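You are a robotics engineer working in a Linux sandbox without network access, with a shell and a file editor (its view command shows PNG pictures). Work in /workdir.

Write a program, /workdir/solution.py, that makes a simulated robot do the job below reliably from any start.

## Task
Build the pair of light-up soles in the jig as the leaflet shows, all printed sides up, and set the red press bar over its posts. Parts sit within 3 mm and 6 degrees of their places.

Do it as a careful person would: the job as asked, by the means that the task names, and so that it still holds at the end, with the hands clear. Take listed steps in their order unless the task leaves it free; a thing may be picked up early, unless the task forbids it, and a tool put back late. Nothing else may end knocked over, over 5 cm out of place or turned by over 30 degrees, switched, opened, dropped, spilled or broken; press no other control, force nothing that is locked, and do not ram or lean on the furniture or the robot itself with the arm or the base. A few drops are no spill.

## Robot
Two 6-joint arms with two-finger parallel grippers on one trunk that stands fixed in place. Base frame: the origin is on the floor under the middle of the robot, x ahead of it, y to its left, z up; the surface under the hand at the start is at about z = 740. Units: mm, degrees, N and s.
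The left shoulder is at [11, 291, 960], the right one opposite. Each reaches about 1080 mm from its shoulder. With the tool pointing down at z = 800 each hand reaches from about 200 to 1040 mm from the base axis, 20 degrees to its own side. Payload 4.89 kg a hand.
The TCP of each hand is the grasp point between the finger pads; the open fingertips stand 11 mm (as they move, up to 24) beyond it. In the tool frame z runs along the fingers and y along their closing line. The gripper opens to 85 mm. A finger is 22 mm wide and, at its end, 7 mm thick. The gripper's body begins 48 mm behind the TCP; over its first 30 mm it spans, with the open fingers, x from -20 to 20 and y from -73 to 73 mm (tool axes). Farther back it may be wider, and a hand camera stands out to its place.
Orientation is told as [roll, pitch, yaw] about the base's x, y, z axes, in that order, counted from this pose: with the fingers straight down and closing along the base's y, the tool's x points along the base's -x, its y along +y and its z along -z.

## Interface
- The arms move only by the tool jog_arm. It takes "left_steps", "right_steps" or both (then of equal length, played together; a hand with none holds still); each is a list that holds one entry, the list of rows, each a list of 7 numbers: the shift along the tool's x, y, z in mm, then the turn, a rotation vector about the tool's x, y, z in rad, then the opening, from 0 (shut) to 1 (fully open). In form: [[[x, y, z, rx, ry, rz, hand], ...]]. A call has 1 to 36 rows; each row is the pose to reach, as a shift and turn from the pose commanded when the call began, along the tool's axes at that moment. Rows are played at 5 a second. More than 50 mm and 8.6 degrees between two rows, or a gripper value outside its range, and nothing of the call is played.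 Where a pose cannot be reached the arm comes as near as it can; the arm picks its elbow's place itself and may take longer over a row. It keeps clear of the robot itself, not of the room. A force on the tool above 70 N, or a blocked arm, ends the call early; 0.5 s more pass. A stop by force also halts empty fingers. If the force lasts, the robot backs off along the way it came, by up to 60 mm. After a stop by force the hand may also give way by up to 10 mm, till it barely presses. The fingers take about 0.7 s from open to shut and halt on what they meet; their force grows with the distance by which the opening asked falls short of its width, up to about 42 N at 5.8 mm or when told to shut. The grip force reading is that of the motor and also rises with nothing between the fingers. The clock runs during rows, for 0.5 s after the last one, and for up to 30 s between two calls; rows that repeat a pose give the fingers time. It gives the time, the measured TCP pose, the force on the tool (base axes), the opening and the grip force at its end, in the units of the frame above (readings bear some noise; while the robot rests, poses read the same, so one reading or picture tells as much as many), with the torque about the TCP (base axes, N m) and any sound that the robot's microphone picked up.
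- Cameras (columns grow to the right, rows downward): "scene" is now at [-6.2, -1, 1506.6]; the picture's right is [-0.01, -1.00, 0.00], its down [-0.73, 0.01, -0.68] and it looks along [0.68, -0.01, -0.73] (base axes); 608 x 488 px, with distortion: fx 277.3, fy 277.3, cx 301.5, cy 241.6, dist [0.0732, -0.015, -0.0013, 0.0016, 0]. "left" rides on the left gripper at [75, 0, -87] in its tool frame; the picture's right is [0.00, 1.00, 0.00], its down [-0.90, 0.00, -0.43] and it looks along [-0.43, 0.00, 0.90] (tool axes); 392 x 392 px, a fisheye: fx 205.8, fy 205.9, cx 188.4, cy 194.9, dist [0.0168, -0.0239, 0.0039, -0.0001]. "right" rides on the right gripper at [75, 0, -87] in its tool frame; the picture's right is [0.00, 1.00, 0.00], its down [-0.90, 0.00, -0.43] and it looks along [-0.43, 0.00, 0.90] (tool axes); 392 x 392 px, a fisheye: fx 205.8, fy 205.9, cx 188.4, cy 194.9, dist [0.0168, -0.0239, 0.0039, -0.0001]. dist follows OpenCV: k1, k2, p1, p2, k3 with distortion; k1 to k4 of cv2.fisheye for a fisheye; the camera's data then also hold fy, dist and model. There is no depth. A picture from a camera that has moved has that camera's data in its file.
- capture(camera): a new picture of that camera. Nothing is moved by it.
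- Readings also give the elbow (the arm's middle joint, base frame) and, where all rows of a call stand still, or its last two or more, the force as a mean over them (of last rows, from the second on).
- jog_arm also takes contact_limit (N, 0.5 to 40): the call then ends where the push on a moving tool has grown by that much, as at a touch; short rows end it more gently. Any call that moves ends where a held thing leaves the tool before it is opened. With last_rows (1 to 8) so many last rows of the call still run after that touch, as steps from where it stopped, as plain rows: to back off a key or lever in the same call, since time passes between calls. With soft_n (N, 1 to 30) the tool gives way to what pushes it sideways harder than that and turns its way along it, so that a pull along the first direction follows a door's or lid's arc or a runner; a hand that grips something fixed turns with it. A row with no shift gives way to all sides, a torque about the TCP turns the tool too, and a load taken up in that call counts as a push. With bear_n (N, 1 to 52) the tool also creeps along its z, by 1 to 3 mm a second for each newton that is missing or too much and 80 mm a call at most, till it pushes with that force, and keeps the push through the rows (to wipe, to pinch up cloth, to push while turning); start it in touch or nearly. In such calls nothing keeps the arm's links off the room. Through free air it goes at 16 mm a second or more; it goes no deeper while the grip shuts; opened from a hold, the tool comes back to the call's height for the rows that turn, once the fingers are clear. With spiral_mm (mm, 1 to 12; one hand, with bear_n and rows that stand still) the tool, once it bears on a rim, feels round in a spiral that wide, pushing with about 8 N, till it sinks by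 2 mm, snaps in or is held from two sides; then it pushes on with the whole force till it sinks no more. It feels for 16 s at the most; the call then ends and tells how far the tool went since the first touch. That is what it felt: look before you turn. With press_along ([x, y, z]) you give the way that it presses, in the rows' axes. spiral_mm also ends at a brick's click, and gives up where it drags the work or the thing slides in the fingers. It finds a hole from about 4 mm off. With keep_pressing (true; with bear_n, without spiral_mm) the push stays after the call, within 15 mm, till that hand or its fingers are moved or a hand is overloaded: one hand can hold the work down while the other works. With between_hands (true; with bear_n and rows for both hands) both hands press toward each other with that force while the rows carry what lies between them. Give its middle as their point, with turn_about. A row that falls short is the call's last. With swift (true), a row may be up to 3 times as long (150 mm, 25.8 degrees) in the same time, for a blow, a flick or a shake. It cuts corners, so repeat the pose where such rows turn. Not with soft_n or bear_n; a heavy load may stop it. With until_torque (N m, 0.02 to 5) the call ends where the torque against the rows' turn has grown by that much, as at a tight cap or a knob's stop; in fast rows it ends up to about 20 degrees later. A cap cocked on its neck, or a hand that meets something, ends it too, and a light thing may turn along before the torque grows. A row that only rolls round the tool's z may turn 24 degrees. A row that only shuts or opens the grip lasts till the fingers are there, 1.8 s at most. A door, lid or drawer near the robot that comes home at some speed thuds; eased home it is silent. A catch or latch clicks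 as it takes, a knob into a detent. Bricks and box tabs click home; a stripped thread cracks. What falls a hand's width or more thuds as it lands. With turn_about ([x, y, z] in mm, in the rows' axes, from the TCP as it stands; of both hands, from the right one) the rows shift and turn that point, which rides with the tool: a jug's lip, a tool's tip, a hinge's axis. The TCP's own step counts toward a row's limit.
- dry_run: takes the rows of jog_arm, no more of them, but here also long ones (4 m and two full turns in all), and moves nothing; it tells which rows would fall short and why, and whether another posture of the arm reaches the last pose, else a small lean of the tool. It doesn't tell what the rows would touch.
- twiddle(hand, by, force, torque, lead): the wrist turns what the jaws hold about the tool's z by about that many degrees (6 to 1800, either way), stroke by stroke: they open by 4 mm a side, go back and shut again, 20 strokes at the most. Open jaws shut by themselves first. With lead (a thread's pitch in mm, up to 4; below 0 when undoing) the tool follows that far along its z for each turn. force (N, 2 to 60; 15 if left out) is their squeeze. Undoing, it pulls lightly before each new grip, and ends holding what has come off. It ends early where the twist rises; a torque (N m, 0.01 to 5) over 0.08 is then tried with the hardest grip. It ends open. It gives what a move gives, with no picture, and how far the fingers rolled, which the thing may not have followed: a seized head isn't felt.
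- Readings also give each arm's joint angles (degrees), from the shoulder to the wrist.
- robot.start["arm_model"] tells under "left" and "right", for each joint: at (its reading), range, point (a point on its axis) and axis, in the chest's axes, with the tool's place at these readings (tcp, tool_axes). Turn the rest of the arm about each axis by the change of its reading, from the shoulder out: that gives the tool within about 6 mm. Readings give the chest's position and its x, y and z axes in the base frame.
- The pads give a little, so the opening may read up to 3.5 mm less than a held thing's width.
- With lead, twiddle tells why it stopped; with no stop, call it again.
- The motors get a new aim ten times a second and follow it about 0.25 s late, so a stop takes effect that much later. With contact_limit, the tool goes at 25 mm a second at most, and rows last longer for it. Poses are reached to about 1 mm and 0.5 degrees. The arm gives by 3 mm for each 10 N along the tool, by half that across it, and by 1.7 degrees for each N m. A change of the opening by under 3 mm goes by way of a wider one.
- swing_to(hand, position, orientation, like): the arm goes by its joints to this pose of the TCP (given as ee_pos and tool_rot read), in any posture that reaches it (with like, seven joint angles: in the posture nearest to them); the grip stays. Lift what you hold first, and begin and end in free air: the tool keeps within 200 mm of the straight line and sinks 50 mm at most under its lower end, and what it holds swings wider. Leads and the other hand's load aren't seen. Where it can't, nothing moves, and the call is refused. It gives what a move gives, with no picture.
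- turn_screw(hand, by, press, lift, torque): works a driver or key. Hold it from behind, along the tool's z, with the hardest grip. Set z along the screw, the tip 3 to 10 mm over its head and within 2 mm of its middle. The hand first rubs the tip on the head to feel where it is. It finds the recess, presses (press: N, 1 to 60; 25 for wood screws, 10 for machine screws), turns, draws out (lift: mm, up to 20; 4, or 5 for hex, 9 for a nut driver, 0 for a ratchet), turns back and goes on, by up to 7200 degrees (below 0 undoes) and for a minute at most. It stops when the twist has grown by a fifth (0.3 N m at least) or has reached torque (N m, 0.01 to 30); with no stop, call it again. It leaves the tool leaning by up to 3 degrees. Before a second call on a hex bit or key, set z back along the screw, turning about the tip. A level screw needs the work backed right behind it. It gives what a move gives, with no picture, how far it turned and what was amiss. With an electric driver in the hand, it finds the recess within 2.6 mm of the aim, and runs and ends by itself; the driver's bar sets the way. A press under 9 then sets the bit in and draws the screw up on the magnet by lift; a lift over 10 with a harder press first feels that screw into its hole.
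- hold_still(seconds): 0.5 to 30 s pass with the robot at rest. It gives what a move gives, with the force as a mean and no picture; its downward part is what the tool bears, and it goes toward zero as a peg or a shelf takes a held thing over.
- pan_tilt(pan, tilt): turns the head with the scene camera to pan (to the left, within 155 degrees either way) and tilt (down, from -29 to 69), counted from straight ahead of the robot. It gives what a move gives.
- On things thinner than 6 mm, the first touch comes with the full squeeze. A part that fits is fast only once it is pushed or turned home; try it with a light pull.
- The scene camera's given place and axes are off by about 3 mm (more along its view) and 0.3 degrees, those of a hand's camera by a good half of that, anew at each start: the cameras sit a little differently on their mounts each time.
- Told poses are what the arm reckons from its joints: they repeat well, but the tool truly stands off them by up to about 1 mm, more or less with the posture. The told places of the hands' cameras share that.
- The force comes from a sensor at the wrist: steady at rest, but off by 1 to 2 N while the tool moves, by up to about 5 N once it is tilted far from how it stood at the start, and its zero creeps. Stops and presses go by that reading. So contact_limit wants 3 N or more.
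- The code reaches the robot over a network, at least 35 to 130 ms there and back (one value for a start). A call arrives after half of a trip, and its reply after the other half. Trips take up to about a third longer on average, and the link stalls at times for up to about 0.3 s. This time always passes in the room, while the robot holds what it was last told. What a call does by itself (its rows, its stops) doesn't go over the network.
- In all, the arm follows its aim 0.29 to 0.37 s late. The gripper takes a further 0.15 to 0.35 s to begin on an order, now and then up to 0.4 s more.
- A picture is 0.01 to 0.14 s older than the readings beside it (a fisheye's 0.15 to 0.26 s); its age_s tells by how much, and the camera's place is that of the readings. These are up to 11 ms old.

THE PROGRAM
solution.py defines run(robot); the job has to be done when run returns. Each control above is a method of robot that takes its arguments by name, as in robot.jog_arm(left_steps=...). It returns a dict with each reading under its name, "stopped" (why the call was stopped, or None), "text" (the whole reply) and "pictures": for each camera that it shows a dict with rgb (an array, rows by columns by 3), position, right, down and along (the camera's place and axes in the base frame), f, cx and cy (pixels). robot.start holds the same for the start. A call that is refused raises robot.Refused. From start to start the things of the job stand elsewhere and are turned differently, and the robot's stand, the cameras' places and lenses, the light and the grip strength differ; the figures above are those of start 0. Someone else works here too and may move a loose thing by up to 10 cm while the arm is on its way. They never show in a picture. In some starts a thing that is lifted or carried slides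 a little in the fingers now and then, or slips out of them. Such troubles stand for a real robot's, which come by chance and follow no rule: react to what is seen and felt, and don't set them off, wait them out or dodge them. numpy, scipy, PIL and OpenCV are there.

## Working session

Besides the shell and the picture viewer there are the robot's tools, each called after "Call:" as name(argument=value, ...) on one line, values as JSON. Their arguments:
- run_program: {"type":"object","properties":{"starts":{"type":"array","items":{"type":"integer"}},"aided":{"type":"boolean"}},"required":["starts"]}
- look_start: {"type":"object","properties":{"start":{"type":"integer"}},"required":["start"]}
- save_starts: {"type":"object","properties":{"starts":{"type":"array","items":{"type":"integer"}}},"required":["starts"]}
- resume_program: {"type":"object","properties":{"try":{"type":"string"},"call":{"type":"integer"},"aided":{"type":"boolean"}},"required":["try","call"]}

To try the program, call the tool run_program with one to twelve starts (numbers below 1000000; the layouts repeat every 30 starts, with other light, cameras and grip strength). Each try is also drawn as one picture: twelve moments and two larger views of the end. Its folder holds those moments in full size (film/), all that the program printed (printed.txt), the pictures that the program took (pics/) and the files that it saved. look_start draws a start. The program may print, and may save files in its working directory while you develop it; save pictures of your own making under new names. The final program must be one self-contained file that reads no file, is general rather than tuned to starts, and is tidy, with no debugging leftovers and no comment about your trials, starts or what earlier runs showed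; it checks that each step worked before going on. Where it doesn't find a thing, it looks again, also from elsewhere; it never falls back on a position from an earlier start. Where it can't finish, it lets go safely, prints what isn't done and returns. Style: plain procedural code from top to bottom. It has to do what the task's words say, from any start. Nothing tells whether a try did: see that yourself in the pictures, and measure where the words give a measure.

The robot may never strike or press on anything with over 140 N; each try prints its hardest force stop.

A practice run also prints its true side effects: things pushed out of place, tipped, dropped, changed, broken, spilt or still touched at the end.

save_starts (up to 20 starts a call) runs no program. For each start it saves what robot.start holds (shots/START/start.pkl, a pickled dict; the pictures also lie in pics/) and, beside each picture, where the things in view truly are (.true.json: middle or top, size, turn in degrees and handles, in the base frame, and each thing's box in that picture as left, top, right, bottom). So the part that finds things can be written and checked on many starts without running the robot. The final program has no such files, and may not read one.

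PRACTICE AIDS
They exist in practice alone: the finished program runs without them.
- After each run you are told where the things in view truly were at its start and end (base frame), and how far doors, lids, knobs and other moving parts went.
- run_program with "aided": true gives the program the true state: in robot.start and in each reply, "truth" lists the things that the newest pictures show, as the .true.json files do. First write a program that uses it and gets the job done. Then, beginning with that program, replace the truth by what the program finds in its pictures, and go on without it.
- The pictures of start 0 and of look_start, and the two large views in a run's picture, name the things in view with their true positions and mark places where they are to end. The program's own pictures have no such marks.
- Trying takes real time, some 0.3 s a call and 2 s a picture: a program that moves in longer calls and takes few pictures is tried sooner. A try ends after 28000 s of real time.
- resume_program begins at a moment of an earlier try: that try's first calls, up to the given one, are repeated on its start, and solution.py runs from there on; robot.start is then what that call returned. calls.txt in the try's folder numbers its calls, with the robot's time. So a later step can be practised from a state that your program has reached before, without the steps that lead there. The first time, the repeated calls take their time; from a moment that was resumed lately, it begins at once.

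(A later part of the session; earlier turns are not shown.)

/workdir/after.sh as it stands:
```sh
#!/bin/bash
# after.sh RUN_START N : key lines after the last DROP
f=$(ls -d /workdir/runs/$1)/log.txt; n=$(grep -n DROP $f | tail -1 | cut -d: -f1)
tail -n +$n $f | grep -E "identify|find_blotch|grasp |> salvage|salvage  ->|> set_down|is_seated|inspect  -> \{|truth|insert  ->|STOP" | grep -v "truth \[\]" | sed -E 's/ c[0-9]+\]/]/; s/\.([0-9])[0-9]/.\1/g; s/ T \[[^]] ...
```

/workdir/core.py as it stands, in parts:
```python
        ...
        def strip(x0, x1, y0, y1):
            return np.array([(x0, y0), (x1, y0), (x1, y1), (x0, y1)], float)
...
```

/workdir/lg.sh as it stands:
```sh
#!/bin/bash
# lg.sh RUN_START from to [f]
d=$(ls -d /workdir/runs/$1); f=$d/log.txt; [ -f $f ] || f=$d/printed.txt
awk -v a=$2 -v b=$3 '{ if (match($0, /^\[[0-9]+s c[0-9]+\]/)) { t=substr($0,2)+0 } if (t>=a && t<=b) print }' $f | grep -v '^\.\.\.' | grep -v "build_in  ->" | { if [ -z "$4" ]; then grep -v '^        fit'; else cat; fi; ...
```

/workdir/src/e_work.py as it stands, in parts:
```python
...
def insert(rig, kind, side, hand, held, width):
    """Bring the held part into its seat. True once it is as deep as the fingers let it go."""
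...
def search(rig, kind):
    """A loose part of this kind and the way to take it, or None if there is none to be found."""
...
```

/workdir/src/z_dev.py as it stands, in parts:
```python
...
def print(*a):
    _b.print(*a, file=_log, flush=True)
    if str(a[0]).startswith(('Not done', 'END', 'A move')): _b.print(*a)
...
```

Call:
run_program(starts=[0,2,3,5,9,12,14,16,20,22], aided=true)

```text
start 0: the program ran to its end; ended at 933 s after 496 calls; force stops 0; side effects: none; picture: runs/017_start0/film.png
truly, at the start (base frame, mm): left outsole middle [746.0, -147.0, 749.0], turned -100.0 degrees; light module middle [838.0, 73.0, 746.0], turned 161.0 degrees; arch support middle [765.0, -350.0, 746.0], turned -150.0 degrees; toe cushion middle [782.0, -6.0, 746.0], turned -85.0 degrees; left midsole middle [574.0, 403.0, 759.0], turned -109.0 degrees; left insole middle [639.0, -348.0, 758.0], turned -95.0 degrees; right outsole middle [767.0, 232.0, 749.0], turned -112.0 degrees; light module middle [769.0, 394.0, 746.0], turned -139.0 degrees; arch support middle [927.0, -232.0, 746.0], turned 124.0 degrees; toe cushion middle [942.0, -307.0, 746.0], turned -72.0 degrees; right midsole middle [644.0, -255.0, 759.0], turned -92.0 degrees; right insole middle [602.0, 492.0, 758.0], turned -106.0 degrees; press bar middle [699.0, -503.0, 752.0], turned -34.0 degrees; wooden rest middle [639.0, -301.0, 748.0], turned -93.0 degrees
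truly, at the end (base frame, mm): left outsole middle [666.0, 103.0, 757.0], turned -90.0 degrees; light module middle [612.0, 102.0, 758.0], turned 90.0 degrees; arch support middle [655.0, -2.0, 758.0], turned 90.0 degrees; toe cushion middle [706.0, 102.0, 758.0], turned -84.0 degrees; left midsole middle [574.0, 403.0, 759.0], turned -109.0 degrees; left insole middle [639.0, -348.0, 758.0], turned -95.0 degrees; right outsole middle [666.0, -3.0, 757.0], turned -90.0 degrees; light module middle [612.0, -2.0, 758.0], turned -89.0 degrees; arch support middle [654.0, 103.0, 758.0], turned 90.0 degrees; toe cushion middle [705.0, -2.0, 758.0], turned -88.0 degrees; right midsole middle [644.0, -255.0, 759.0], turned -92.0 degrees; right insole middle [602.0, 492.0, 758.0], turned -106.0 degrees; press bar middle [699.0, -503.0, 752.0], turned -34.0 degrees; wooden rest middle [585.0, 448.0, 748.0], turned -108.0 degrees; wooden rest middle [639.0, -301.0, 748.0], turned -93.0 degrees
Not done: left midsole, right midsole, left insole, right insole, press bar
END [933s c496] 8 done; views 153 cpu 90

start 2: the program ran to its end; ended at 479 s after 279 calls; force stops 0; side effects: none; picture: runs/017_start2/film.png
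truly, at the start (base frame, mm): left outsole middle [608.0, -69.0, 749.0], turned -96.0 degrees; light module middle [438.0, 491.0, 746.0], turned -94.0 degrees; arch support middle [796.0, -63.0, 746.0], turned 107.0 degrees; toe cushion middle [756.0, -162.0, 746.0], turned -14.0 degrees; left midsole middle [728.0, 308.0, 759.0], turned -81.0 degrees; left insole middle [611.0, -293.0, 758.0], turned -87.0 degrees; right outsole middle [417.0, 220.0, 749.0], turned -93.0 degrees; light module middle [730.0, 51.0, 746.0], turned 86.0 degrees; arch support middle [734.0, 135.0, 746.0], turned -62.0 degrees; toe cushion middle [802.0, -256.0, 746.0], turned -123.0 degrees; right midsole middle [605.0, -200.0, 759.0], turned -84.0 degrees; right insole middle [711.0, 399.0, 758.0], turned -78.0 degrees; press bar middle [564.0, -377.0, 752.0], turned -178.0 degrees; wooden rest middle [605.0, -247.0, 748.0], turned -86.0 degrees; wooden rest middle [717.0, 353.0, 748.0], turned -79.0 degrees; leaflet middle [950.0, 92.0, 873.0], turned -92.0 degrees
truly, at the end (base frame, mm): left outsole middle [616.0, 153.0, 757.0], turned -90.0 degrees; light module middle [562.0, 48.0, 758.0], turned -90.0 degrees; arch support middle [605.0, 48.0, 758.0], turned 90.0 degrees; toe cushion middle [656.0, 152.0, 758.0], turned -28.0 degrees; left midsole middle [728.0, 308.0, 759.0], turned -81.0 degrees; left insole middle [611.0, -293.0, 758.0], turned -87.0 degrees; right outsole middle [616.0, 48.0, 757.0], turned -90.0 degrees; light module middle [562.0, 152.0, 758.0], turned 90.0 degrees; arch support middle [605.0, 152.0, 758.0], turned -90.0 degrees; toe cushion middle [656.0, 48.0, 758.0], turned -111.0 degrees; right midsole middle [605.0, -200.0, 759.0], turned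 -84.0 degrees; right insole middle [711.0, 399.0, 758.0], turned -78.0 degrees; press bar middle [564.0, -377.0, 752.0], turned -178.0 degrees; wooden rest middle [717.0, 353.0, 748.0], turned -79.0 degrees
Not done: left midsole, right midsole, left insole, right insole, press bar
END [479s c279] 8 done; views 69 cpu 34

start 3: the program ran to its end; ended at 379 s after 206 calls; force stops 0; side effects: none; picture: runs/017_start3/film.png
truly, at the start (base frame, mm): left outsole middle [556.0, -99.0, 749.0], turned -90.0 degrees; light module middle [794.0, 212.0, 746.0], turned -88.0 degrees; arch support middle [735.0, 94.0, 746.0], turned 21.0 degrees; toe cushion middle [828.0, -303.0, 746.0], turned -17.0 degrees; left midsole middle [660.0, 454.0, 759.0], turned -60.0 degrees; left insole middle [549.0, -302.0, 758.0], turned -85.0 degrees; right outsole middle [585.0, 306.0, 749.0], turned 106.0 degrees; light module middle [726.0, 289.0, 746.0], turned -100.0 degrees; arch support middle [798.0, 106.0, 746.0], turned -1.0 degrees; toe cushion middle [520.0, -421.0, 746.0], turned 142.0 degrees; right midsole middle [538.0, -210.0, 759.0], turned -82.0 degrees; right insole middle [611.0, 533.0, 758.0], turned -57.0 degrees; press bar middle [759.0, -97.0, 752.0], turned 91.0 degrees; wooden rest middle [540.0, -256.0, 748.0], turned -83.0 degrees; leaflet middle [943.0, 138.0, 873.0], turned -90.0 degrees; wooden rest middle [633.0, 492.0, 748.0], turned -58.0 degrees
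truly, at the end (base frame, mm): left outsole middle [615.0, 153.0, 757.0], turned -89.0 degrees; light module middle [561.0, 152.0, 758.0], turned -89.0 degrees; arch support middle [735.0, 94.0, 746.0], turned 21.0 degrees; toe cushion middle [828.0, -303.0, 746.0], turned -17.0 degrees; left midsole middle [660.0, 454.0, 759.0], turned -60.0 degrees; left insole middle [549.0, -302.0, 758.0], turned -85.0 degrees; right outsole middle [615.0, 47.0, 757.0], turned -90.0 degrees; light module middle [571.0, 188.0, 764.0], turned 0.0 degrees; arch support middle [798.0, 106.0, 746.0], turned -1.0 degrees; toe cushion middle [520.0, -421.0, 746.0], turned 142.0 degrees; right midsole middle [538.0, -210.0, 759.0], turned -82.0 degrees; right insole middle [611.0, 533.0, 758.0], turned -57.0 degrees; press bar middle [759.0, -97.0, 752.0], turned 91.0 degrees; wooden rest middle [633.0, 492.0, 748.0], turned -58.0 degrees; wooden rest middle [540.0, -256.0, 748.0], turned -83.0 degrees
Not done (dev) light module [376s c205]
Not done: right light module, left arch support, right arch support, left toe cushion, right toe cushion, left midsole, right midsole, left insole, right insole, press bar
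END [379s c206] 3 done; views 58 cpu 22

start 5: the program ran to its end; ended at 555 s after 300 calls; force stops 0; side effects: none; picture: runs/017_start5/film.png
truly, at the start (base frame, mm): left outsole middle [644.0, -123.0, 749.0], turned -103.0 degrees; light module middle [919.0, 365.0, 746.0], turned 22.0 degrees; arch support middle [773.0, -221.0, 746.0], turned 108.0 degrees; toe cushion middle [846.0, -61.0, 746.0], turned 3.0 degrees; left midsole middle [617.0, 386.0, 759.0], turned -94.0 degrees; left insole middle [616.0, -352.0, 758.0], turned -81.0 degrees; right outsole middle [570.0, 252.0, 749.0], turned 95.0 degrees; light module middle [789.0, 316.0, 746.0], turned -11.0 degrees; arch support middle [783.0, -100.0, 746.0], turned 130.0 degrees; toe cushion middle [839.0, -330.0, 746.0], turned 111.0 degrees; right midsole middle [599.0, -261.0, 759.0], turned -78.0 degrees; right insole middle [621.0, 478.0, 758.0], turned -91.0 degrees; press bar middle [724.0, -513.0, 752.0], turned -26.0 degrees; wooden rest middle [605.0, -307.0, 748.0], turned -79.0 degrees; wooden rest middle [616.0, 432.0, 748.0], turned -92.0 degrees
truly, at the end (base frame, mm): left outsole middle [715.0, 103.0, 757.0], turned -90.0 degrees; light module middle [661.0, 102.0, 758.0], turned 90.0 degrees; arch support middle [704.0, 102.0, 758.0], turned -90.0 degrees; toe cushion middle [754.0, 102.0, 758.0], turned 65.0 degrees; left midsole middle [617.0, 386.0, 759.0], turned -94.0 degrees; left insole middle [616.0, -352.0, 758.0], turned -81.0 degrees; right outsole middle [716.0, -3.0, 757.0], turned -90.0 degrees; light module middle [662.0, -2.0, 758.0], turned -90.0 degrees; arch support middle [705.0, -2.0, 758.0], turned 90.0 degrees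; toe cushion middle [756.0, -2.0, 758.0], turned 111.0 degrees; right midsole middle [599.0, -261.0, 759.0], turned -78.0 degrees; right insole middle [621.0, 478.0, 758.0], turned -91.0 degrees; press bar middle [724.0, -513.0, 752.0], turned -26.0 degrees; wooden rest middle [616.0, 432.0, 748.0], turned -92.0 degrees; wooden rest middle [605.0, -307.0, 748.0], turned -79.0 degrees
Not done: left midsole, right midsole, left insole, right insole, press bar
END [555s c300] 8 done; views 73 cpu 35

start 9: the program ran to its end; ended at 765 s after 439 calls; force stops 0; side effects: none; picture: runs/017_start9/film.png
truly, at the start (base frame, mm): left outsole middle [551.0, -27.0, 749.0], turned -118.0 degrees; light module middle [873.0, 462.0, 746.0], turned -61.0 degrees; arch support middle [775.0, -175.0, 746.0], turned -41.0 degrees; toe cushion middle [953.0, -189.0, 746.0], turned 47.0 degrees; left midsole middle [683.0, 510.0, 759.0], turned -75.0 degrees; left insole middle [597.0, -268.0, 758.0], turned -108.0 degrees; right outsole middle [736.0, 364.0, 749.0], turned 108.0 degrees; light module middle [814.0, 247.0, 746.0], turned 99.0 degrees; arch support middle [876.0, -165.0, 746.0], turned 61.0 degrees; toe cushion middle [801.0, -234.0, 746.0], turned 163.0 degrees; right midsole middle [623.0, -179.0, 759.0], turned -105.0 degrees; right insole middle [657.0, 599.0, 758.0], turned -72.0 degrees; press bar middle [651.0, -385.0, 752.0], turned -14.0 degrees; wooden rest middle [607.0, -223.0, 748.0], turned -106.0 degrees
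truly, at the end (base frame, mm): left outsole middle [665.0, 203.0, 757.0], turned -90.0 degrees; light module middle [611.0, 202.0, 758.0], turned -89.0 degrees; arch support middle [706.0, 43.0, 759.0], turned -66.0 degrees; toe cushion middle [953.0, -189.0, 746.0], turned 47.0 degrees; left midsole middle [683.0, 510.0, 759.0], turned -75.0 degrees; left insole middle [597.0, -268.0, 758.0], turned -108.0 degrees; right outsole middle [665.0, 98.0, 757.0], turned -90.0 degrees; light module middle [612.0, 98.0, 758.0], turned 91.0 degrees; arch support middle [653.0, 202.0, 760.0], turned 90.0 degrees; toe cushion middle [801.0, -234.0, 746.0], turned 163.0 degrees; right midsole middle [623.0, -179.0, 759.0], turned -105.0 degrees; right insole middle [657.0, 599.0, 758.0], turned -72.0 degrees; press bar middle [651.0, -385.0, 752.0], turned -14.0 degrees; wooden rest middle [667.0, 554.0, 748.0], turned -73.0 degrees
Not done (dev) arch support [762s c438]
Not done: right arch support, left toe cushion, right toe cushion, left midsole, right midsole, left insole, right insole, press bar
END [765s c439] 5 done; views 149 cpu 70

start 12: the program ran to its end; ended at 752 s after 392 calls; force stops 0; side effects: none; picture: runs/017_start12/film.png
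truly, at the start (base frame, mm): left outsole middle [675.0, 67.0, 749.0], turned -109.0 degrees; light module middle [605.0, 691.0, 746.0], turned -86.0 degrees; arch support middle [929.0, 87.0, 746.0], turned -123.0 degrees; toe cushion middle [872.0, -74.0, 746.0], turned -56.0 degrees; left midsole middle [742.0, 559.0, 759.0], turned -96.0 degrees; left insole middle [738.0, -165.0, 758.0], turned -96.0 degrees; right outsole middle [711.0, 428.0, 749.0], turned -99.0 degrees; light module middle [850.0, 295.0, 746.0], turned 136.0 degrees; arch support middle [917.0, 267.0, 746.0], turned 86.0 degrees; toe cushion middle [1000.0, 9.0, 746.0], turned 80.0 degrees; right midsole middle [745.0, -72.0, 759.0], turned -93.0 degrees; right insole middle [748.0, 651.0, 758.0], turned -93.0 degrees; press bar middle [709.0, -263.0, 752.0], turned 170.0 degrees; wooden rest middle [738.0, -118.0, 748.0], turned -94.0 degrees
truly, at the end (base frame, mm): left outsole middle [715.0, 303.0, 757.0], turned -90.0 degrees; light module middle [662.0, 197.0, 758.0], turned -89.0 degrees; arch support middle [705.0, 197.0, 760.0], turned -90.0 degrees; toe cushion middle [779.0, 199.0, 763.0], turned -49.0 degrees; left midsole middle [742.0, 559.0, 759.0], turned -96.0 degrees; left insole middle [738.0, -165.0, 758.0], turned -96.0 degrees; right outsole middle [716.0, 197.0, 757.0], turned -90.0 degrees; light module middle [662.0, 302.0, 758.0], turned 91.0 degrees; arch support middle [705.0, 302.0, 758.0], turned 90.0 degrees; toe cushion middle [869.0, 81.0, 746.0], turned 141.0 degrees; right midsole middle [745.0, -72.0, 759.0], turned -93.0 degrees; right insole middle [748.0, 651.0, 758.0], turned -93.0 degrees; press bar middle [709.0, -263.0, 752.0], turned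 170.0 degrees; wooden rest middle [742.0, 605.0, 748.0], turned -94.0 degrees
Not done (dev) toe cushion [749s c391]
Not done: left toe cushion, right toe cushion, left midsole, right midsole, left insole, right insole, press bar
END [752s c392] 6 done; views 99 cpu 117

start 14: the program ran to its end; ended at 528 s after 304 calls; force stops 0; side effects: none; picture: runs/017_start14/film.png
truly, at the start (base frame, mm): left outsole middle [587.0, -66.0, 749.0], turned -95.0 degrees; light module middle [670.0, 282.0, 746.0], turned -134.0 degrees; arch support middle [816.0, 77.0, 746.0], turned -122.0 degrees; toe cushion middle [763.0, -152.0, 746.0], turned -61.0 degrees; left midsole middle [791.0, 317.0, 759.0], turned -90.0 degrees; left insole middle [614.0, -286.0, 758.0], turned -107.0 degrees; right outsole middle [577.0, 593.0, 749.0], turned 115.0 degrees; light module middle [853.0, 10.0, 746.0], turned 35.0 degrees; arch support middle [865.0, -189.0, 746.0], turned 64.0 degrees; toe cushion middle [837.0, -305.0, 746.0], turned -136.0 degrees; right midsole middle [639.0, -197.0, 759.0], turned -104.0 degrees; right insole middle [790.0, 410.0, 758.0], turned -87.0 degrees; press bar middle [772.0, -422.0, 752.0], turned 157.0 degrees; wooden rest middle [624.0, -241.0, 748.0], turned -105.0 degrees
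truly, at the end (base frame, mm): left outsole middle [666.0, 153.0, 757.0], turned -90.0 degrees; light module middle [611.0, 48.0, 758.0], turned -90.0 degrees; arch support middle [655.0, 152.0, 758.0], turned -91.0 degrees; toe cushion middle [706.0, 152.0, 758.0], turned 135.0 degrees; left midsole middle [791.0, 317.0, 759.0], turned -90.0 degrees; left insole middle [614.0, -286.0, 758.0], turned -107.0 degrees; right outsole middle [665.0, 47.0, 757.0], turned -90.0 degrees; light module middle [611.0, 152.0, 758.0], turned -89.0 degrees; arch support middle [654.0, 48.0, 758.0], turned 90.0 degrees; toe cushion middle [705.0, 48.0, 758.0], turned -135.0 degrees; right midsole middle [639.0, -197.0, 759.0], turned -104.0 degrees; right insole middle [790.0, 410.0, 758.0], turned -87.0 degrees; press bar middle [772.0, -422.0, 752.0], turned 157.0 degrees
Not done: left midsole, right midsole, left insole, right insole, press bar
END [528s c304] 8 done; views 68 cpu 35

start 16: the program ran to its end; ended at 636 s after 387 calls; force stops 0; side effects: none; picture: runs/017_start16/film.png
truly, at the start (base frame, mm): left outsole middle [579.0, 33.0, 749.0], turned -96.0 degrees; light module middle [792.0, 272.0, 746.0], turned -75.0 degrees; arch support middle [790.0, -81.0, 746.0], turned 110.0 degrees; toe cushion middle [787.0, 132.0, 746.0], turned -146.0 degrees; left midsole middle [567.0, 507.0, 759.0], turned -116.0 degrees; left insole middle [532.0, -183.0, 758.0], turned -110.0 degrees; right outsole middle [813.0, 490.0, 749.0], turned 1.0 degrees; light module middle [857.0, 347.0, 746.0], turned -140.0 degrees; arch support middle [707.0, -210.0, 746.0], turned -130.0 degrees; toe cushion middle [989.0, -101.0, 746.0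], turned -1.0 degrees; right midsole middle [561.0, -95.0, 759.0], turned -107.0 degrees; right insole middle [605.0, 592.0, 758.0], turned -113.0 degrees; press bar middle [579.0, -358.0, 752.0], turned -28.0 degrees; wooden rest middle [544.0, -138.0, 748.0], turned -108.0 degrees
truly, at the end (base frame, mm): left outsole middle [665.0, 252.0, 757.0], turned -90.0 degrees; light module middle [612.0, 252.0, 758.0], turned -89.0 degrees; arch support middle [655.0, 251.0, 758.0], turned 90.0 degrees; toe cushion middle [787.0, 132.0, 746.0], turned -146.0 degrees; left midsole middle [567.0, 507.0, 759.0], turned -116.0 degrees; left insole middle [532.0, -183.0, 758.0], turned -110.0 degrees; right outsole middle [665.0, 147.0, 757.0], turned -90.0 degrees; light module middle [611.0, 148.0, 758.0], turned 90.0 degrees; arch support middle [661.0, 210.0, 759.0], turned -102.0 degrees; toe cushion middle [989.0, -101.0, 746.0], turned -1.0 degrees; right midsole middle [561.0, -95.0, 759.0], turned -107.0 degrees; right insole middle [605.0, 592.0, 758.0], turned -113.0 degrees; press bar middle [579.0, -358.0, 752.0], turned -28.0 degrees; wooden rest middle [584.0, 551.0, 748.0], turned -114.0 degrees
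Not done (dev) arch support [633s c386]
Not done: right arch support, left toe cushion, right toe cushion, left midsole, right midsole, left insole, right insole, press bar
END [636s c387] 5 done; views 139 cpu 77

start 20: the program ran to its end; ended at 520 s after 290 calls; force stops 0; side effects: none; picture: runs/017_start20/film.png
truly, at the start (base frame, mm): left outsole middle [707.0, -53.0, 749.0], turned -96.0 degrees; light module middle [843.0, 163.0, 746.0], turned -16.0 degrees; arch support middle [973.0, -153.0, 746.0], turned -140.0 degrees; toe cushion middle [847.0, 28.0, 746.0], turned -65.0 degrees; left midsole middle [644.0, 503.0, 759.0], turned -62.0 degrees; left insole middle [678.0, -284.0, 758.0], turned -79.0 degrees; right outsole middle [643.0, 332.0, 749.0], turned -73.0 degrees; light module middle [823.0, 613.0, 746.0], turned -33.0 degrees; arch support middle [836.0, -189.0, 746.0], turned 139.0 degrees; toe cushion middle [806.0, -246.0, 746.0], turned -61.0 degrees; right midsole middle [658.0, -194.0, 759.0], turned -76.0 degrees; right insole middle [598.0, 584.0, 758.0], turned -59.0 degrees; press bar middle [916.0, -327.0, 752.0], turned 93.0 degrees; wooden rest middle [665.0, -240.0, 748.0], turned -77.0 degrees; wooden rest middle [618.0, 542.0, 748.0], turned -61.0 degrees
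truly, at the end (base frame, mm): left outsole middle [716.0, 202.0, 757.0], turned -90.0 degrees; light module middle [661.0, 202.0, 758.0], turned -90.0 degrees; arch support middle [704.0, 202.0, 758.0], turned 91.0 degrees; toe cushion middle [755.0, 202.0, 758.0], turned -50.0 degrees; left midsole middle [644.0, 503.0, 759.0], turned -62.0 degrees; left insole middle [678.0, -284.0, 758.0], turned -79.0 degrees; right outsole middle [715.0, 97.0, 757.0], turned -91.0 degrees; light module middle [661.0, 99.0, 758.0], turned -90.0 degrees; arch support middle [704.0, 98.0, 758.0], turned 89.0 degrees; toe cushion middle [755.0, 98.0, 758.0], turned 66.0 degrees; right midsole middle [658.0, -194.0, 759.0], turned -76.0 degrees; right insole middle [598.0, 584.0, 758.0], turned -59.0 degrees; press bar middle [916.0, -327.0, 752.0], turned 93.0 degrees; wooden rest middle [618.0, 542.0, 748.0], turned -61.0 degrees
Not done: left midsole, right midsole, left insole, right insole, press bar
END [520s c290] 8 done; views 67 cpu 35

start 22: the program ran to its end; ended at 669 s after 354 calls; force stops 0; side effects: none; picture: runs/017_start22/film.png
truly, at the start (base frame, mm): left outsole middle [421.0, -28.0, 749.0], turned -64.0 degrees; light module middle [729.0, 194.0, 746.0], turned -157.0 degrees; arch support middle [752.0, -147.0, 746.0], turned 37.0 degrees; toe cushion middle [745.0, 84.0, 746.0], turned 165.0 degrees; left midsole middle [698.0, 383.0, 759.0], turned -66.0 degrees; left insole middle [570.0, -354.0, 758.0], turned -88.0 degrees; right outsole middle [572.0, 244.0, 749.0], turned -97.0 degrees; light module middle [774.0, 264.0, 746.0], turned 112.0 degrees; arch support middle [680.0, -155.0, 746.0], turned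 -46.0 degrees; toe cushion middle [790.0, -332.0, 746.0], turned 76.0 degrees; right midsole middle [564.0, -262.0, 759.0], turned -85.0 degrees; right insole middle [658.0, 467.0, 758.0], turned -63.0 degrees; press bar middle [478.0, -484.0, 752.0], turned 28.0 degrees; wooden rest middle [564.0, -308.0, 748.0], turned -87.0 degrees; wooden rest middle [675.0, 424.0, 748.0], turned -64.0 degrees; leaflet middle [958.0, 55.0, 873.0], turned -92.0 degrees
truly, at the end (base frame, mm): left outsole middle [616.0, 102.0, 757.0], turned -90.0 degrees; light module middle [562.0, 102.0, 758.0], turned 90.0 degrees; arch support middle [605.0, -2.0, 758.0], turned 90.0 degrees; toe cushion middle [656.0, -2.0, 758.0], turned 179.0 degrees; left midsole middle [698.0, 383.0, 759.0], turned -66.0 degrees; left insole middle [570.0, -354.0, 758.0], turned -88.0 degrees; right outsole middle [616.0, -3.0, 757.0], turned -90.0 degrees; light module middle [562.0, -2.0, 758.0], turned 90.0 degrees; arch support middle [605.0, 102.0, 758.0], turned -91.0 degrees; toe cushion middle [656.0, 101.0, 758.0], turned 73.0 degrees; right midsole middle [564.0, -262.0, 759.0], turned -85.0 degrees; right insole middle [658.0, 467.0, 758.0], turned -63.0 degrees; press bar middle [478.0, -484.0, 752.0], turned 28.0 degrees; wooden rest middle [675.0, 424.0, 748.0], turned -64.0 degrees; wooden rest middle [564.0, -308.0, 748.0], turned -87.0 degrees
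Not done: left midsole, right midsole, left insole, right insole, press bar
END [670s c354] 8 done; views 71 cpu 46
```

```bash
cd /workdir && for s in 9 12; do echo == $s; grep -n -B14 -A1 "is_seated \[.* arch.*True" runs/017_start$s/log.txt | grep -E "DROP|pressed|stuck|offset|is_seated|truth|entered|insert  ->" | cut -c1-170; done; echo; ./after.sh 017_start3 32
```

```text
== 9
374-      entered 3.9 of 5.0 goal [655.97 202.66 783.35   0.67   6.13   0.  ] off [-0.77  0.04 -0.27]
375-[424s c242]   insert  -> True 
378-      offset [-0.34  0.02 -0.52 -0.58 -1.87 -1.17] 0.84
380:[433s c249]   is_seated [right arch support left] -> True 
381-        truth [('arch supp', [706.0, 43.0, 759.0], 24.0, 0), ('arch supp', [653.0, 202.0, 760.0], 180.0, 9)]
== 12
312-      entered 4.4 of 5.0 goal [705.75 301.59 782.76   0.2    0.34   0.  ] off [0.05 0.51 0.2 ]
313-[358s c211]   insert  -> True 
316-      offset [ 0.83  0.46 -0.72 -0.01 -3.79 -1.1 ] 0.84
318:[365s c218]   is_seated [left arch support left] -> True 
319-        truth [('arch supp', [887.0, 144.0, 746.0], -32.0, 0), ('arch supp', [705.0, 302.0, 758.0], 180.0, 0)]
342-      entered 4.3 of 5.0 goal [707.69 197.59 784.34  -0.36   6.29   0.  ] off [-0.19 -0.09 -0.14]
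343-[387s c232]   insert  -> True 
346-      offset [ 0.38 -0.01 -0.16 -0.18 -4.49 -0.5 ] 0.79
348:[395s c239]   is_seated [left arch support right] -> True 
349-        truth [('arch supp', [704.0, 198.0, 760.0], 0.0, 8), ('arch supp', [705.0, 302.0, 758.0], 180.0, 0)]

[142s] insert -> False 
[148s] is_seated [left mod left] -> False 
 truth [('light mod', [794.0, 212.0, 746.0], 2.0, 0), ('light mod', [606.0, 203.0, 764.0], 76.0, 90)]
[150s] identify [mod] -> None 
[150s] find_blotch [mod] -> None 
[152s] identify [mod] -> None 
 truth [('light mod', [606.0, 203.0, 764.0], 76.0, 90)]
[160s] identify [mod] -> None 
 truth [('light mod', [794.0, 212.0, 746.0], 2.0, 0), ('light mod', [606.0, 203.0, 764.0], 76.0, 90)]
[160s] find_blotch [mod] -> {pose=(606.1 202.5 760 165.9 0 0) breadth=17.0} 
[160s] inspect -> {pose=(606.1 202.5 760 165.9 0 0) breadth=17.0} 
[160s] > salvage [ mod (606.1 202.5 760 165.9 0 0) 17.0] {}
[171s] salvage -> (594.3 200.4 740 100 0 0) 
[176s] identify [mod] -> None 
 truth [('light mod', [794.0, 212.0, 746.0], 2.0, 0), ('light mod', [589.0, 201.0, 764.0], 75.0, 90)]
[176s] find_blotch [mod] -> {pose=(587.0 201.4 760 164.0 0 0) breadth=16.9} 
[176s] inspect -> {pose=(587.0 201.4 760 164.0 0 0) breadth=16.9} 
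[176s] > salvage [ mod (587.0 201.4 760 164.0 0 0) 16.9] {}
[188s] salvage -> (579.3 192.2 740 140 0 0) 
[194s] identify [mod] -> None 
 truth [('light mod', [794.0, 212.0, 746.0], 2.0, 0), ('light mod', [583.0, 191.0, 764.0], 75.0, 90)]
[194s] find_blotch [mod] -> {pose=(585.1 190.6 760 165.9 0 0) breadth=17.4} 
[194s] inspect -> {pose=(585.1 190.6 760 165.9 0 0) breadth=17.4} 
[194s] > salvage [ mod (585.1 190.6 760 165.9 0 0) 17.4] {}
 move left touch STOP (600.1 199.5 788 119.7 0.2 0) gap 1.6 
[206s] salvage -> (574.7 184.6 740 120 0 0) 
[213s] identify [mod] -> None 
 truth [('light mod', [794.0, 212.0, 746.0], 2.0, 0), ('light mod', [574.0, 187.0, 764.0], 92.0, 90)]
[213s] find_blotch [mod] -> {pose=(575.6 187.5 760 180 0 0) breadth=15.0} 
[213s] inspect -> {pose=(575.6 187.5 760 180 0 0) breadth=15.0} 
[213s] > salvage [ mod (575.6 187.5 760 180 0 0) 15.0] {}
 move left touch STOP (590.6 206.2 788.2 140 0 0.1) gap 2.4 
```

```bash
cd /workdir && ./after.sh 017_start12 40; echo; ./after.sh 017_start16 24
```

```text
[456s] insert -> False 
[461s] is_seated [left cush left] -> False 
 truth [('toe cushi', [779.0, 198.0, 763.0], 43.0, 0), ('toe cushi', [1000.0, 9.0, 746.0], 170.0, 0)]
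[464s] identify [cush] -> [left (779.5 197.9 757.5 -0.0 -0.0 -0.0)] 
[469s] identify [cush] -> [left (779.7 197.9 757.8 -0.0 -0 0)] 
[469s] find_blotch [cush] -> {pose=(780.3 198.0 760 90 0 0) breadth=34.0} 
[469s] inspect -> {pose=(780.3 198.0 760 90 0 0) breadth=34.0} 
[469s] > salvage [ cush (780.3 198.0 760 90 0 0) 34.0] {}
 move left touch STOP (754.9 183.5 784.2 -59.9 0 -0.2) gap 2.4 
[481s] salvage -> (790.7 204.0 740 -60 0 0) 
[487s] identify [cush] -> [left (779.2 197.8 757.7 -0.0 0.0 -0)] 
 truth [('toe cushi', [778.0, 199.0, 763.0], 42.0, 0), ('toe cushi', [1000.0, 9.0, 746.0], 170.0, 0)]
[487s] find_blotch [cush] -> {pose=(778.8 197.4 760 90 0 0) breadth=34.0} 
[487s] inspect -> {pose=(778.8 197.4 760 90 0 0) breadth=34.0} 
[487s] > salvage [ cush (778.8 197.4 760 90 0 0) 34.0] {}
 move left touch STOP (748.8 192 783.6 -79.8 0.1 0) gap 2.9 
[499s] salvage -> (790.6 199.5 740 -80 0 0) 
[506s] identify [cush] -> [left (779.9 198.9 757.7 -0.0 0.0 -0)] 
 truth [('toe cushi', [779.0, 199.0, 763.0], 41.0, 0), ('toe cushi', [1000.0, 9.0, 746.0], 170.0, 0)]
[506s] find_blotch [cush] -> {pose=(779.5 198.5 760 90 0 0) breadth=34.0} 
[506s] inspect -> {pose=(779.5 198.5 760 90 0 0) breadth=34.0} 
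[506s] > salvage [ cush (779.5 198.5 760 90 0 0) 34.0] {}
 move left touch STOP (753.6 213 784.2 -120.1 -0.1 0.1) gap 2.4 
[520s] salvage -> (789.9 192.5 740 -120 0 0) 
[528s] identify [cush] -> [left (780.0 198.4 757.7 -0.0 0.0 0.0)] 
 truth [('toe cushi', [779.0, 198.0, 763.0], 41.0, 0), ('toe cushi', [1000.0, 9.0, 746.0], 170.0, 0)]
[528s] find_blotch [cush] -> {pose=(779.6 199.0 760 90 0 0) breadth=34.0} 
[528s] inspect -> {pose=(779.6 199.0 760 90 0 0) breadth=34.0} 
[528s] > salvage [ cush (779.6 199.0 760 90 0 0) 34.0] {}
 move left touch STOP (749.8 204.5 784.1 -100 0 0) gap 1.5 
[540s] salvage -> (791.5 197.0 740 -100 0 0) 
[548s] identify [cush] -> [left (780.0 198.3 757.8 -0.0 0.0 0)] 
[548s] find_blotch [cush] -> {pose=(779.6 197.9 760 90 0 0) breadth=34.0} 
[548s] inspect -> {pose=(779.6 197.9 760 90 0 0) breadth=34.0} 
[548s] > salvage [ cush (779.6 197.9 760 90 0 0) 34.0] {}
 move left touch STOP (753.7 183.2 784.2 -60.2 0 0) gap 1.5 
[559s] salvage -> (790.0 203.9 740 -60 0 0) 
[565s] identify [cush] -> [left (779.9 198.6 757.8 -0.0 0.0 -0)] 
 truth [('toe cushi', [779.0, 199.0, 763.0], 41.0, 0), ('toe cushi', [1000.0, 9.0, 746.0], 170.0, 0)]
[565s] find_blotch [cush] -> {pose=(779.5 198.2 760 90 0 0) breadth=34.0} 

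[265s] insert -> False 
[282s] is_seated [right arch left] -> False 
 truth [('arch supp', [790.0, -81.0, 746.0], 200.0, 0), ('arch supp', [661.0, 210.0, 759.0], -12.0, 0)]
[285s] identify [arch] -> [left (662.2 212.7 752.0 167.9 0.0 -0.1)] 
[285s] inspect -> {hand=right grip=(0 8 29.1 -90 0 0) width=35.7 opening=44.7 direct=False cost=54.3
[290s] grasp [] -> None 
[300s] identify [arch] -> None 
[300s] find_blotch [arch] -> None 
[303s] identify [arch] -> None 
[312s] identify [arch] -> [left (789.9 -79.8 740.0 20.0 0 0)] 
[312s] inspect -> {hand=right grip=(0 0 30.2 0 0 0) width=16.0 opening=25.0 direct=True cost=7.0
[322s] grasp [] -> (-0.1 -0.1 -30.2 0.0 -0.1 -0.0) 
[329s] insert -> True 
[338s] is_seated [right arch left] -> True 
 truth [('arch supp', [655.0, 251.0, 758.0], 180.0, 0), ('arch supp', [661.0, 210.0, 759.0], -12.0, 0)]
[346s] identify [arch] -> None 
[346s] find_blotch [arch] -> None 
[349s] identify [arch] -> None 
[354s] identify [arch] -> None 
[354s] find_blotch [arch] -> None 
[357s] identify [arch] -> None 
[362s] identify [arch] -> [left (666.5 215.7 752.2 166.5 1.6 9.8)] 
[365s] identify [arch] -> None 
[365s] find_blotch [arch] -> None 
```

```bash
cd /workdir && W=220 ./lg.sh 017_start12 366 396 f | grep -v "truth \[\]" | cut -c1-200; python3 - <<'EOF'
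import re,glob,ast
bad=0;n=0
for f in sorted(glob.glob('/workdir/runs/01[1-7]*/log.txt')):
    L=open(f).read().split('\n')
    for i,l in enumerate(L):
        m=re.search(r'is_seated \[(\w+) (light module|arch support|toe cushion) (\w+)\] -> True',l)
        if m and 'truth' in L[i+1]:
            T=ast.literal_eval(L[i+1].split('truth')[1].strip()); n+=1
            for t in T:
                if 757<t[1][2]<762 and (3<t[3]<177) : print(f.split('/')[3], l[:14], t); bad+=1
print(n,bad)
EOF
```

```text
[368s c220]   identify [arch support] -> [left (887.65 144.41 740.88 147.48 0.05 -0.03)] 
        truth [('arch supp', [887.0, 144.0, 746.0], -32.0, 0), ('arch supp', [705.0, 302.0, 758.0], 180.0, 0)]
        fit [56] (887.89 143.54 739.88 147.08 0.01 0.06) q=0.89
[370s c222]   identify [arch support] -> [left (887.89 143.54 739.88 147.08 0.01 0.06)] 
        truth [('arch supp', [887.0, 144.0, 746.0], -32.0, 0), ('arch supp', [705.0, 302.0, 758.0], 180.0, 0)]
[370s c222]   inspect  -> {hand=left grip=(0 0 30.28 180 0 0) width=16.00 opening=25.00 direct=True cost=8.06 kind=arch support side=right pose=(887.89 143.54 739.88 147.08 0.01 0.06) view= overturned
        fit [56, 57] (887.61 143.69 740.21 147.26 0.05 0.05) q=0.81
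        fit [57] (887.47 143.77 740.27 147.29 0.11 0.04) q=0.79
      move left touch ok (887.9 143.4 770.8 -32.9 0 -0.1) want (887.61 143.69 770.49 -32.74 0 0) F [0.4, 0.2, 0.3] gap 24.4  
      move left  ok (887.9 143.3 770.9 -32.9 -0.1 -0.1) want  F [0.4, 0.1, 0.4] gap 16.1  
[380s c228]   grasp [] -> (-0.51 0.22 -30.69 -179.84 -0.05 -0.05) 
[380s c228] > insert [ arch support right left (-0.51 0.22 -30.69 -179.84 -0.05 -0.05) 16.00] {}
        fit [58] (-0.21 0.34 -30.29 -180 0.28 0.03) q=0.71
        fit [58] (0.5 0.36 -31.03 -180 4.51 0.3) q=0.85
        fit [58] (-5.6 0.08 -37.46 -180 4.34 1.05) q=0.36
        fit [58] (0.72 0.35 -31.31 -180 5.14 0.29) q=0.86
        fit [58] (1.11 0.36 -31.77 -180.01 6.29 0.24) q=0.86
[383s c230]   measure_held [left arch support right] -> (1.11 0.36 -31.77 -180.01 6.29 0.24) 
        fit [58] (716.21 197.29 748.63 -0.39 -0.02 -0) q=0.90
      move left bear ok (707.5 197.5 785 -0.5 6.2 -0.2) want  F [2.1, 0.6, 3.5] gap 16.1  
      entered 4.3 of 5.0 goal [707.69 197.59 784.34  -0.36   6.29   0.  ] off [-0.19 -0.09 -0.14]
[387s c232]   insert  -> True 
      move left  ok (707.6 197.5 785 -0.5 6.3 -0.2) want  F [0.3, 0.3, -0.4] gap 20.9  
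        fit [59, 60] (705.69 197.95 752.47 -0.57 -4.49 -0.5) q=0.79
      offset [ 0.38 -0.01 -0.16 -0.18 -4.49 -0.5 ] 0.79
        fit [60] (716.09 197.27 748.63 -0.3 -0.03 0) q=0.77
[395s c239]   is_seated [left arch support right] -> True 
        truth [('arch supp', [704.0, 198.0, 760.0], 0.0, 8), ('arch supp', [705.0, 302.0, 758.0], 180.0, 0)]
[395s c239] > inspect [ toe cushion (871.1 -75.9 740 0 0 0)] {}
        fit [61] (872.38 -73.41 739.55 0.03 0.01 -0.01) q=0.90
013_start12 [260s c160]    ('arch supp', [704.0, 197.0, 760.0], 180.0, 8)
014_start27 [231s c129]    ('arch supp', [603.0, 152.0, 760.0], 180.0, 9)
014_start27 [300s c166]    ('arch supp', [603.0, 152.0, 760.0], 180.0, 9)
015_start0 [321s c183]    ('arch supp', [677.0, -55.0, 761.0], -34.0, 90)
015_start2 [280s c171]    ('arch supp', [604.0, 152.0, 760.0], 181.0, 8)
015_start2 [336s c205]    ('arch supp', [604.0, 152.0, 760.0], 181.0, 8)
016_start13 [299s c161]    ('arch supp', [604.0, 202.0, 760.0], 0.0, 8)
016_start13 [329s c180]    ('arch supp', [604.0, 202.0, 760.0], 0.0, 8)
016_start9 [348s c204]    ('arch supp', [654.0, 98.0, 760.0], 180.0, 8)
016_start9 [416s c236]    ('toe cushi', [705.0, 202.0, 760.0], -80.0, 10)
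017_start12 [395s c239]    ('arch supp', [704.0, 198.0, 760.0], 0.0, 8)
017_start9 [433s c249]    ('arch supp', [653.0, 202.0, 760.0], 180.0, 9)
314 12
```

```bash
cd /workdir && cat t_where.py ov.py | head -60; W=160 ./lg.sh 017_start16 280 304 f | grep -v "truth" | cut -c1-150 | head -40
```

```text
"""t_where.py run:x:y:first:last:half ... : the hand view (numbers first..last) nearest above a point"""
import sys, glob, pickle, numpy as np, cv2, core as C, ov
tiles=[]
for a in sys.argv[1:]:
    r,x,y,n0,n1,half = a.split(':'); run = glob.glob(f'runs/{r}*')[0]; p=np.array([float(x),float(y),755.]); best=None
    for n in range(int(n0), int(n1)+1):
        try: pic = pickle.load(open(f'{run}/view{n}.pkl','rb'))[0]
        except Exception: continue
        if pic['model']!='fisheye': continue
        d = np.linalg.norm(np.array(pic['position'])-p-[0,0,180])
        if best is None or d<best[0]: best=d,n
    v,_=ov.load_view(run,best[1]); c=C.project(v,p); h=float(half); s=200/h
    M=np.array([[s,0,200-s*c[0]],[0,s,200-s*c[1]]]); img=cv2.warpAffine(np.clip(v['image'],0,255).astype(np.uint8),M,(400,400),flags=cv2.INTER_CUBIC)
    cv2.putText(img,f'{r} v{best[1]}',(4,16),0,0.5,(255,255,0),1); tiles.append(img); print(r,best)
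ov.sheet(tiles, min(4,len(tiles)))
"""ov.py RUN view[:k] ... : overlay of the k-th fit whose last view is `view`"""
import sys, pickle, numpy as np, cv2
import core as C
def load_view(run, n):
    pic, a, k = pickle.load(open(f'{run}/view{n}.pkl', 'rb'))
    return C.make_view(pic, *a[:3]), pic
def overlay(view, model, pose, size=480, pad=14, raw=None, marks=True):
    pts, found, across, hit = C.trace_edges(view, model, pose[:6], 1.5)
    eye = C.relative(pose[:6], view['camera'][:3, 3])[:2]
    facing = ((eye - model[:, :2]) * model[:, 2:4]).sum(1) > 0
    allp = C.at_height(model[:, :2], np.where(facing, model[:, 4], model[:, 5])); allp = allp[np.isfinite(allp[:, 2])]
    px = C.project(view, C.carry(pose[:6], allp))
    lo, hi = np.maximum(px.min(0) - pad, 0), np.minimum(px.max(0) + pad, view['image'].shape[1::-1])
    c, r = (lo + hi) / 2, (hi - lo).max() / 2
    s = size / (2 * r)
    M = np.array([[s, 0, size / 2 - s * c[0]], [0, s, size / 2 - s * c[1]]])
    img = cv2.warpAffine(np.clip(view['image'], 0, 255).astype(np.uint8), M, (size, size), flags=cv2.INTER_CUBIC)
    if marks:
        m = cv2.warpAffine(view['clear'] * 255, M, (size, size), flags=cv2.INTER_NEAREST)
        cs, _ = cv2.findContours(m, cv2.RETR_LIST, cv2.CHAIN_APPROX_NONE); cv2.drawContours(img, cs, -1, (0, 255, 255), 1)
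        for p in px: cv2.circle(img, tuple(np.round((M @ [*p, 1]) * 8).astype(int)), 10, (255, 0, 0), -1, cv2.LINE_AA, 3)
        for p in found[hit]: cv2.circle(img, tuple(np.round((M @ [*p, 1]) * 8).astype(int)), 8, (255, 255, 0), -1, cv2.LINE_AA, 3)
    return img
def sheet(tiles, cols=3, path='v/m.png'):
    while len(tiles) % cols: tiles.append(np.zeros_like(tiles[0]))
    cv2.imwrite(path, np.vstack([np.hstack(tiles[i:i + cols]) for i in range(0, len(tiles), cols)])[..., ::-1])
if __name__ == '__main__':
    import glob
    run = glob.glob(f'runs/{sys.argv[1]}*')[0]
    fits = pickle.load(open(f'{run}/fits.pkl', 'rb'))
    tiles = []
    for a in sys.argv[2:]:
        raw = a.endswith('r'); a = a.rstrip('r')
        n, k = (list(map(int, a.split(':'))) + [0])[:2]
        v, pic = load_view(run, n)
        fs = [f for f in fits if f[0][-1][0] == n]
        if not fs or k == 99:
            img = cv2.resize(np.clip(v['image'], 0, 255).astype(np.uint8), (480, 480), interpolation=cv2.INTER_CUBIC); q = 0
        else:
            f = fs[k]; v['camera'] = f[0][-1][1]; q = f[5][1]
            img = overlay(v, f[1], f[5][0], marks=not raw)
        cv2.putText(img, f'{a} q={q:.2f}', (4, 16), 0, 0.5, (255, 255, 255), 1); tiles.append(img)
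    sheet(tiles, min(3, len(tiles)))
[282s c164]   is_seated [right arch support left] -> False 
[282s c164] > inspect [ arch support (665.28 200.81 740.53 -0.08 0 0)] {}
        fit [38] (665.56 220.14 740.11 169.78 0.01 0) q=0.28
        fit [38] (662.21 212.7 752.06 167.99 0.03 -0.18) q=0.73
[285s c166]   identify [arch support] -> [left (662.21 212.7 752.06 167.99 0.03 -0.18)] 
[285s c166]   inspect  -> {hand=right grip=(0 8 29.13 -90 0 0) width=35.70 opening=44.70 direct=False cost=54.38 kind=arch support side=left pose=(662
        fit [38, 39] (662.27 213.07 750.44 167.83 0.03 -0.23) q=0.55
        fit [39] (662.21 212.93 750.49 167.8 0.01 -0.25) q=0.34
[290s c168]   grasp [] -> None 
[290s c168] > inspect [ arch support (662.21 212.7 752.06 167.99 0.03 -0.18)] {}
        fit [40] (759.04 212.67 740.03 91.67 -0.01 -0) q=0.30
        fit [40] (751.54 210.63 753.44 91.33 -0 0) q=0.40
        fit [40] (757.23 212.56 745.1 92.04 -1.26 -8.24) q=0.30
        fit [40] (758.05 212.89 745.04 86.61 10.36 -12.58) q=0.46
        fit [40] (747.19 209.53 763.67 88.73 4.82 -10.64) q=0.43
        fit [40] (758.99 298.94 740.03 89.99 -0.02 0) q=0.34
        fit [40] (751.81 290.16 753.53 89.32 -0.07 0.01) q=0.45
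        fit [40] (755.71 298.74 745.64 94.01 -7.5 -0.46) q=0.34
        fit [40] (750.94 287.82 758.94 92.48 -4.21 -15.03) q=0.47
        fit [40] (746.45 281.33 769.11 105.3 9.95 -4.25) q=0.38
        fit [40] (573.44 94.71 740.09 90.9 0.02 -0.01) q=0.32
        fit [40] (580.52 105.4 752.79 90.46 0 -0.02) q=0.47
        fit [40] (585.26 102.37 759.1 97.36 10.81 -10.07) q=0.44
        fit [40] (576.55 101.75 743.08 92.23 3.51 -19.8) q=0.43
        fit [40] (582.44 109.33 753.35 84.19 -10.02 -20.07) q=0.47
[300s c172]   identify [arch support] -> None 
[300s c172]   find_blotch [arch support] -> None 
        fit [41] (758.86 177.79 740.06 90.1 0 -0) q=0.35
        fit [41] (747.94 186.33 753.48 89.8 0.04 -0.01) q=0.37
        fit [41] (748.1 187.02 752.92 84.39 7.57 1.99) q=0.32
        fit [41] (768.03 172.98 732.86 82.23 10.09 -21.42) q=0.49
        fit [41] (757.97 178.79 740.13 92.93 -2.93 22.36) q=0.47
        fit [41] (759.41 297.09 740.06 90.1 -0.01 0) q=0.39
        fit [41] (748.82 295.82 752.73 91.96 0 0.01) q=0.32
        fit [41] (757.39 296.98 742.14 90.34 -0.29 4.28) q=0.43
        fit [41] (762.58 296.04 735.75 86.66 3.53 23.06) q=0.56
        fit [41] (744.01 293.96 759.15 92.32 -0.68 37.06) q=0.51
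        fit [41] (758.94 200.86 740.07 88.74 0 -0) q=0.39
        fit [41] (748.82 202.73 752.52 90.85 -0.04 0) q=0.39
        fit [41] (744.69 203.08 756.78 78.24 13.84 26.95) q=0.31
```

```bash
cd /workdir && python3 - <<'EOF'
import re,glob,ast
import numpy as np
for kind in ('light module','arch support','toe cushion','outsole','midsole','insole','press bar'):
  n=0; print('==',kind); qs=[]
  for f in sorted(glob.glob('/workdir/runs/01[1-7]*/log.txt')):
    L=open(f).read().split('\n'); first=False
    for i,l in enumerate(L):
        if '> insert' in l: first=True
        m=re.search(r'measure_held \[(\w+) '+kind+r' (\w+)\] -> \((.*)\)',l)
        if m and first:
            first=False; n+=1
            fits=[]; j=i-1
            while L[j].strip().startswith('fit'): fits.insert(0,L[j]); j-=1
            q=[float(x.split('q=')[1]) for x in fits]; qs.append(q[0])
            p=list(map(float,m.group(3).split()))
            if len(q)>1 and max(q[1:])>q[0]+0.15:
                ent=[x.strip()[:19] for x in L[i:i+14] if 'entered' in x][:1]
                tr=[x for x in L[i:i+30] if 'truth' in x][:1]
                tl=[t[3] for t in ast.literal_eval(tr[0].split('truth')[1].strip()) if 756<t[1][2]<763] if tr else ''
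                print(f.split('/')[3], l[:7], np.round(p,1), q[0], max(q[1:]), ent, tl if kind in ('light module','arch support','toe cushion') else '')
  print(n, np.percentile(qs,[5,25,50,75]).round(2))
EOF
python3 ov.py 017_start12 58:0 58:4 58r
```

```text
== light module
119 [0.8  0.85 0.87 0.89]
== arch support
013_start12 [247s c [  0.6   0.6 -31.4  -0.   -7.2  -0.2] 0.61 0.82 ['entered 4.1 of 5.0 '] [0, 8]
013_start16 [225s c [  0.9   0.8 -31.2 180.    6.    0.4] 0.66 0.86 ['entered 5.0 of 5.0 '] [0]
014_start27 [218s c [  2.2  -0.6 -32.1   0.   -6.4   0.5] 0.69 0.86 ['entered 4.1 of 5.0 '] [9]
015_start22 [345s c [ -1.3   0.5 -30.8  -0.   -1.3   0.2] 0.48 0.69 ['entered 5.9 of 5.0 '] [0]
015_start22 [396s c [ 6.00e-01 -1.00e-01 -3.03e+01  1.80e+02  3.90e+00  2.00e-01] 0.7 0.86 ['entered 4.8 of 5.0 '] [0, 0]
016_start0 [299s c [   4.3   -0.6  -32.4 -180.   -14.4   -0.6] 0.64 0.82 ['entered 2.2 of 5.0 '] 
016_start11 [389s c [  0.1   0.2 -30.1   0.   -4.1  -0.2] 0.66 0.87 ['entered 4.4 of 5.0 '] [0]
016_start3 [1095s  [  0.9  -0.6 -30.6  -0.   -5.4   0.6] 0.64 0.81 ['entered -4.7 of 5.0'] 
016_start3 [1207s  [ -0.4  -0.7 -30.   -0.   -4.1   0.9] 0.58 0.76 ['entered -5.7 of 5.0'] 
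016_start9 [335s c [   1.5    0.6  -31.  -180.     6.9    0.3] 0.63 0.83 ['entered 4.8 of 5.0 '] [0, 8]
017_start0 [278s c [  3.3  -0.6 -31.8  -0.   14.8   0.4] 0.63 0.8 ['entered 1.0 of 5.0 '] [0]
017_start20 [342s c [  0.   -0.8 -30.3   0.    4.9   0.3] 0.57 0.87 ['entered 5.5 of 5.0 '] [180]
017_start9 [420s c [   1.7    0.5  -31.4 -180.     6.1    0.4] 0.59 0.82 ['entered 3.9 of 5.0 '] [0, 9]
109 [0.63 0.7  0.73 0.77]
== toe cushion
017_start14 [453s c [  0.9  -0.3 -34.   89.9   4.    3.6] 0.41 0.6 ['entered 4.5 of 5.0 '] [168]
017_start5 [454s c [ -2.3   0.2 -28.7  75.1 -10.5  -2.2] 0.65 0.81 ['entered 3.0 of 5.0 '] [0]
109 [0.78 0.84 0.88 0.9 ]
== outsole
011_start3 [110s c [-28.9  -0.2 -30.5 181.1   4.3   0.2] 0.36 0.77 ['entered 4.9 of 5.0 '] 
012_start1 [230s c [ 57.4  -0.4 -29.8   1.8   1.5 -16.1] 0.36 0.82 ['entered -4.8 of 5.0'] 
012_start3 [124s c [-2.90e+01 -1.00e-01 -3.01e+01 -1.79e+02  3.20e+00  0.00e+00] 0.4 0.79 ['entered 5.4 of 5.0 '] 
128 [0.73 0.77 0.78 0.8 ]
== midsole
012_start1 [1344s  [ 27.7   1.6 -24.5   1.4   2.6   0. ] 0.46 0.84 ['entered 2.1 of 2.9 '] 
013_start20 [377s c [ 27.2  -2.3 -22.8  -2.2   0.2   0.2] 0.48 0.77 ['entered 2.2 of 2.4 '] 
014_start28 [443s c [ 27.2  -1.9 -27.4  -1.6   6.2  -0.1] 0.4 0.74 ['entered 2.9 of 4.2 '] 
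015_start5 [571s c [ 27.1  -2.2 -23.2  -2.3   0.5  -0.3] 0.48 0.81 ['entered 2.7 of 2.7 '] 
82 [0.74 0.79 0.82 0.83]
== insole
014_start27 [543s c [ 30.8   2.  -23.    1.3   1.9  -0.1] 0.71 0.92 ['entered 1.3 of 1.7 '] 
87 [0.81 0.84 0.88 0.91]
== press bar
014_start15 [704s c [-1.00e-01  6.00e-01 -4.12e+01 -1.80e+02  0.00e+00  0.00e+00] 0.38 0.9 ['entered 20.4 of 20.'] 
62 [0.73 0.86 0.9  0.91]
```

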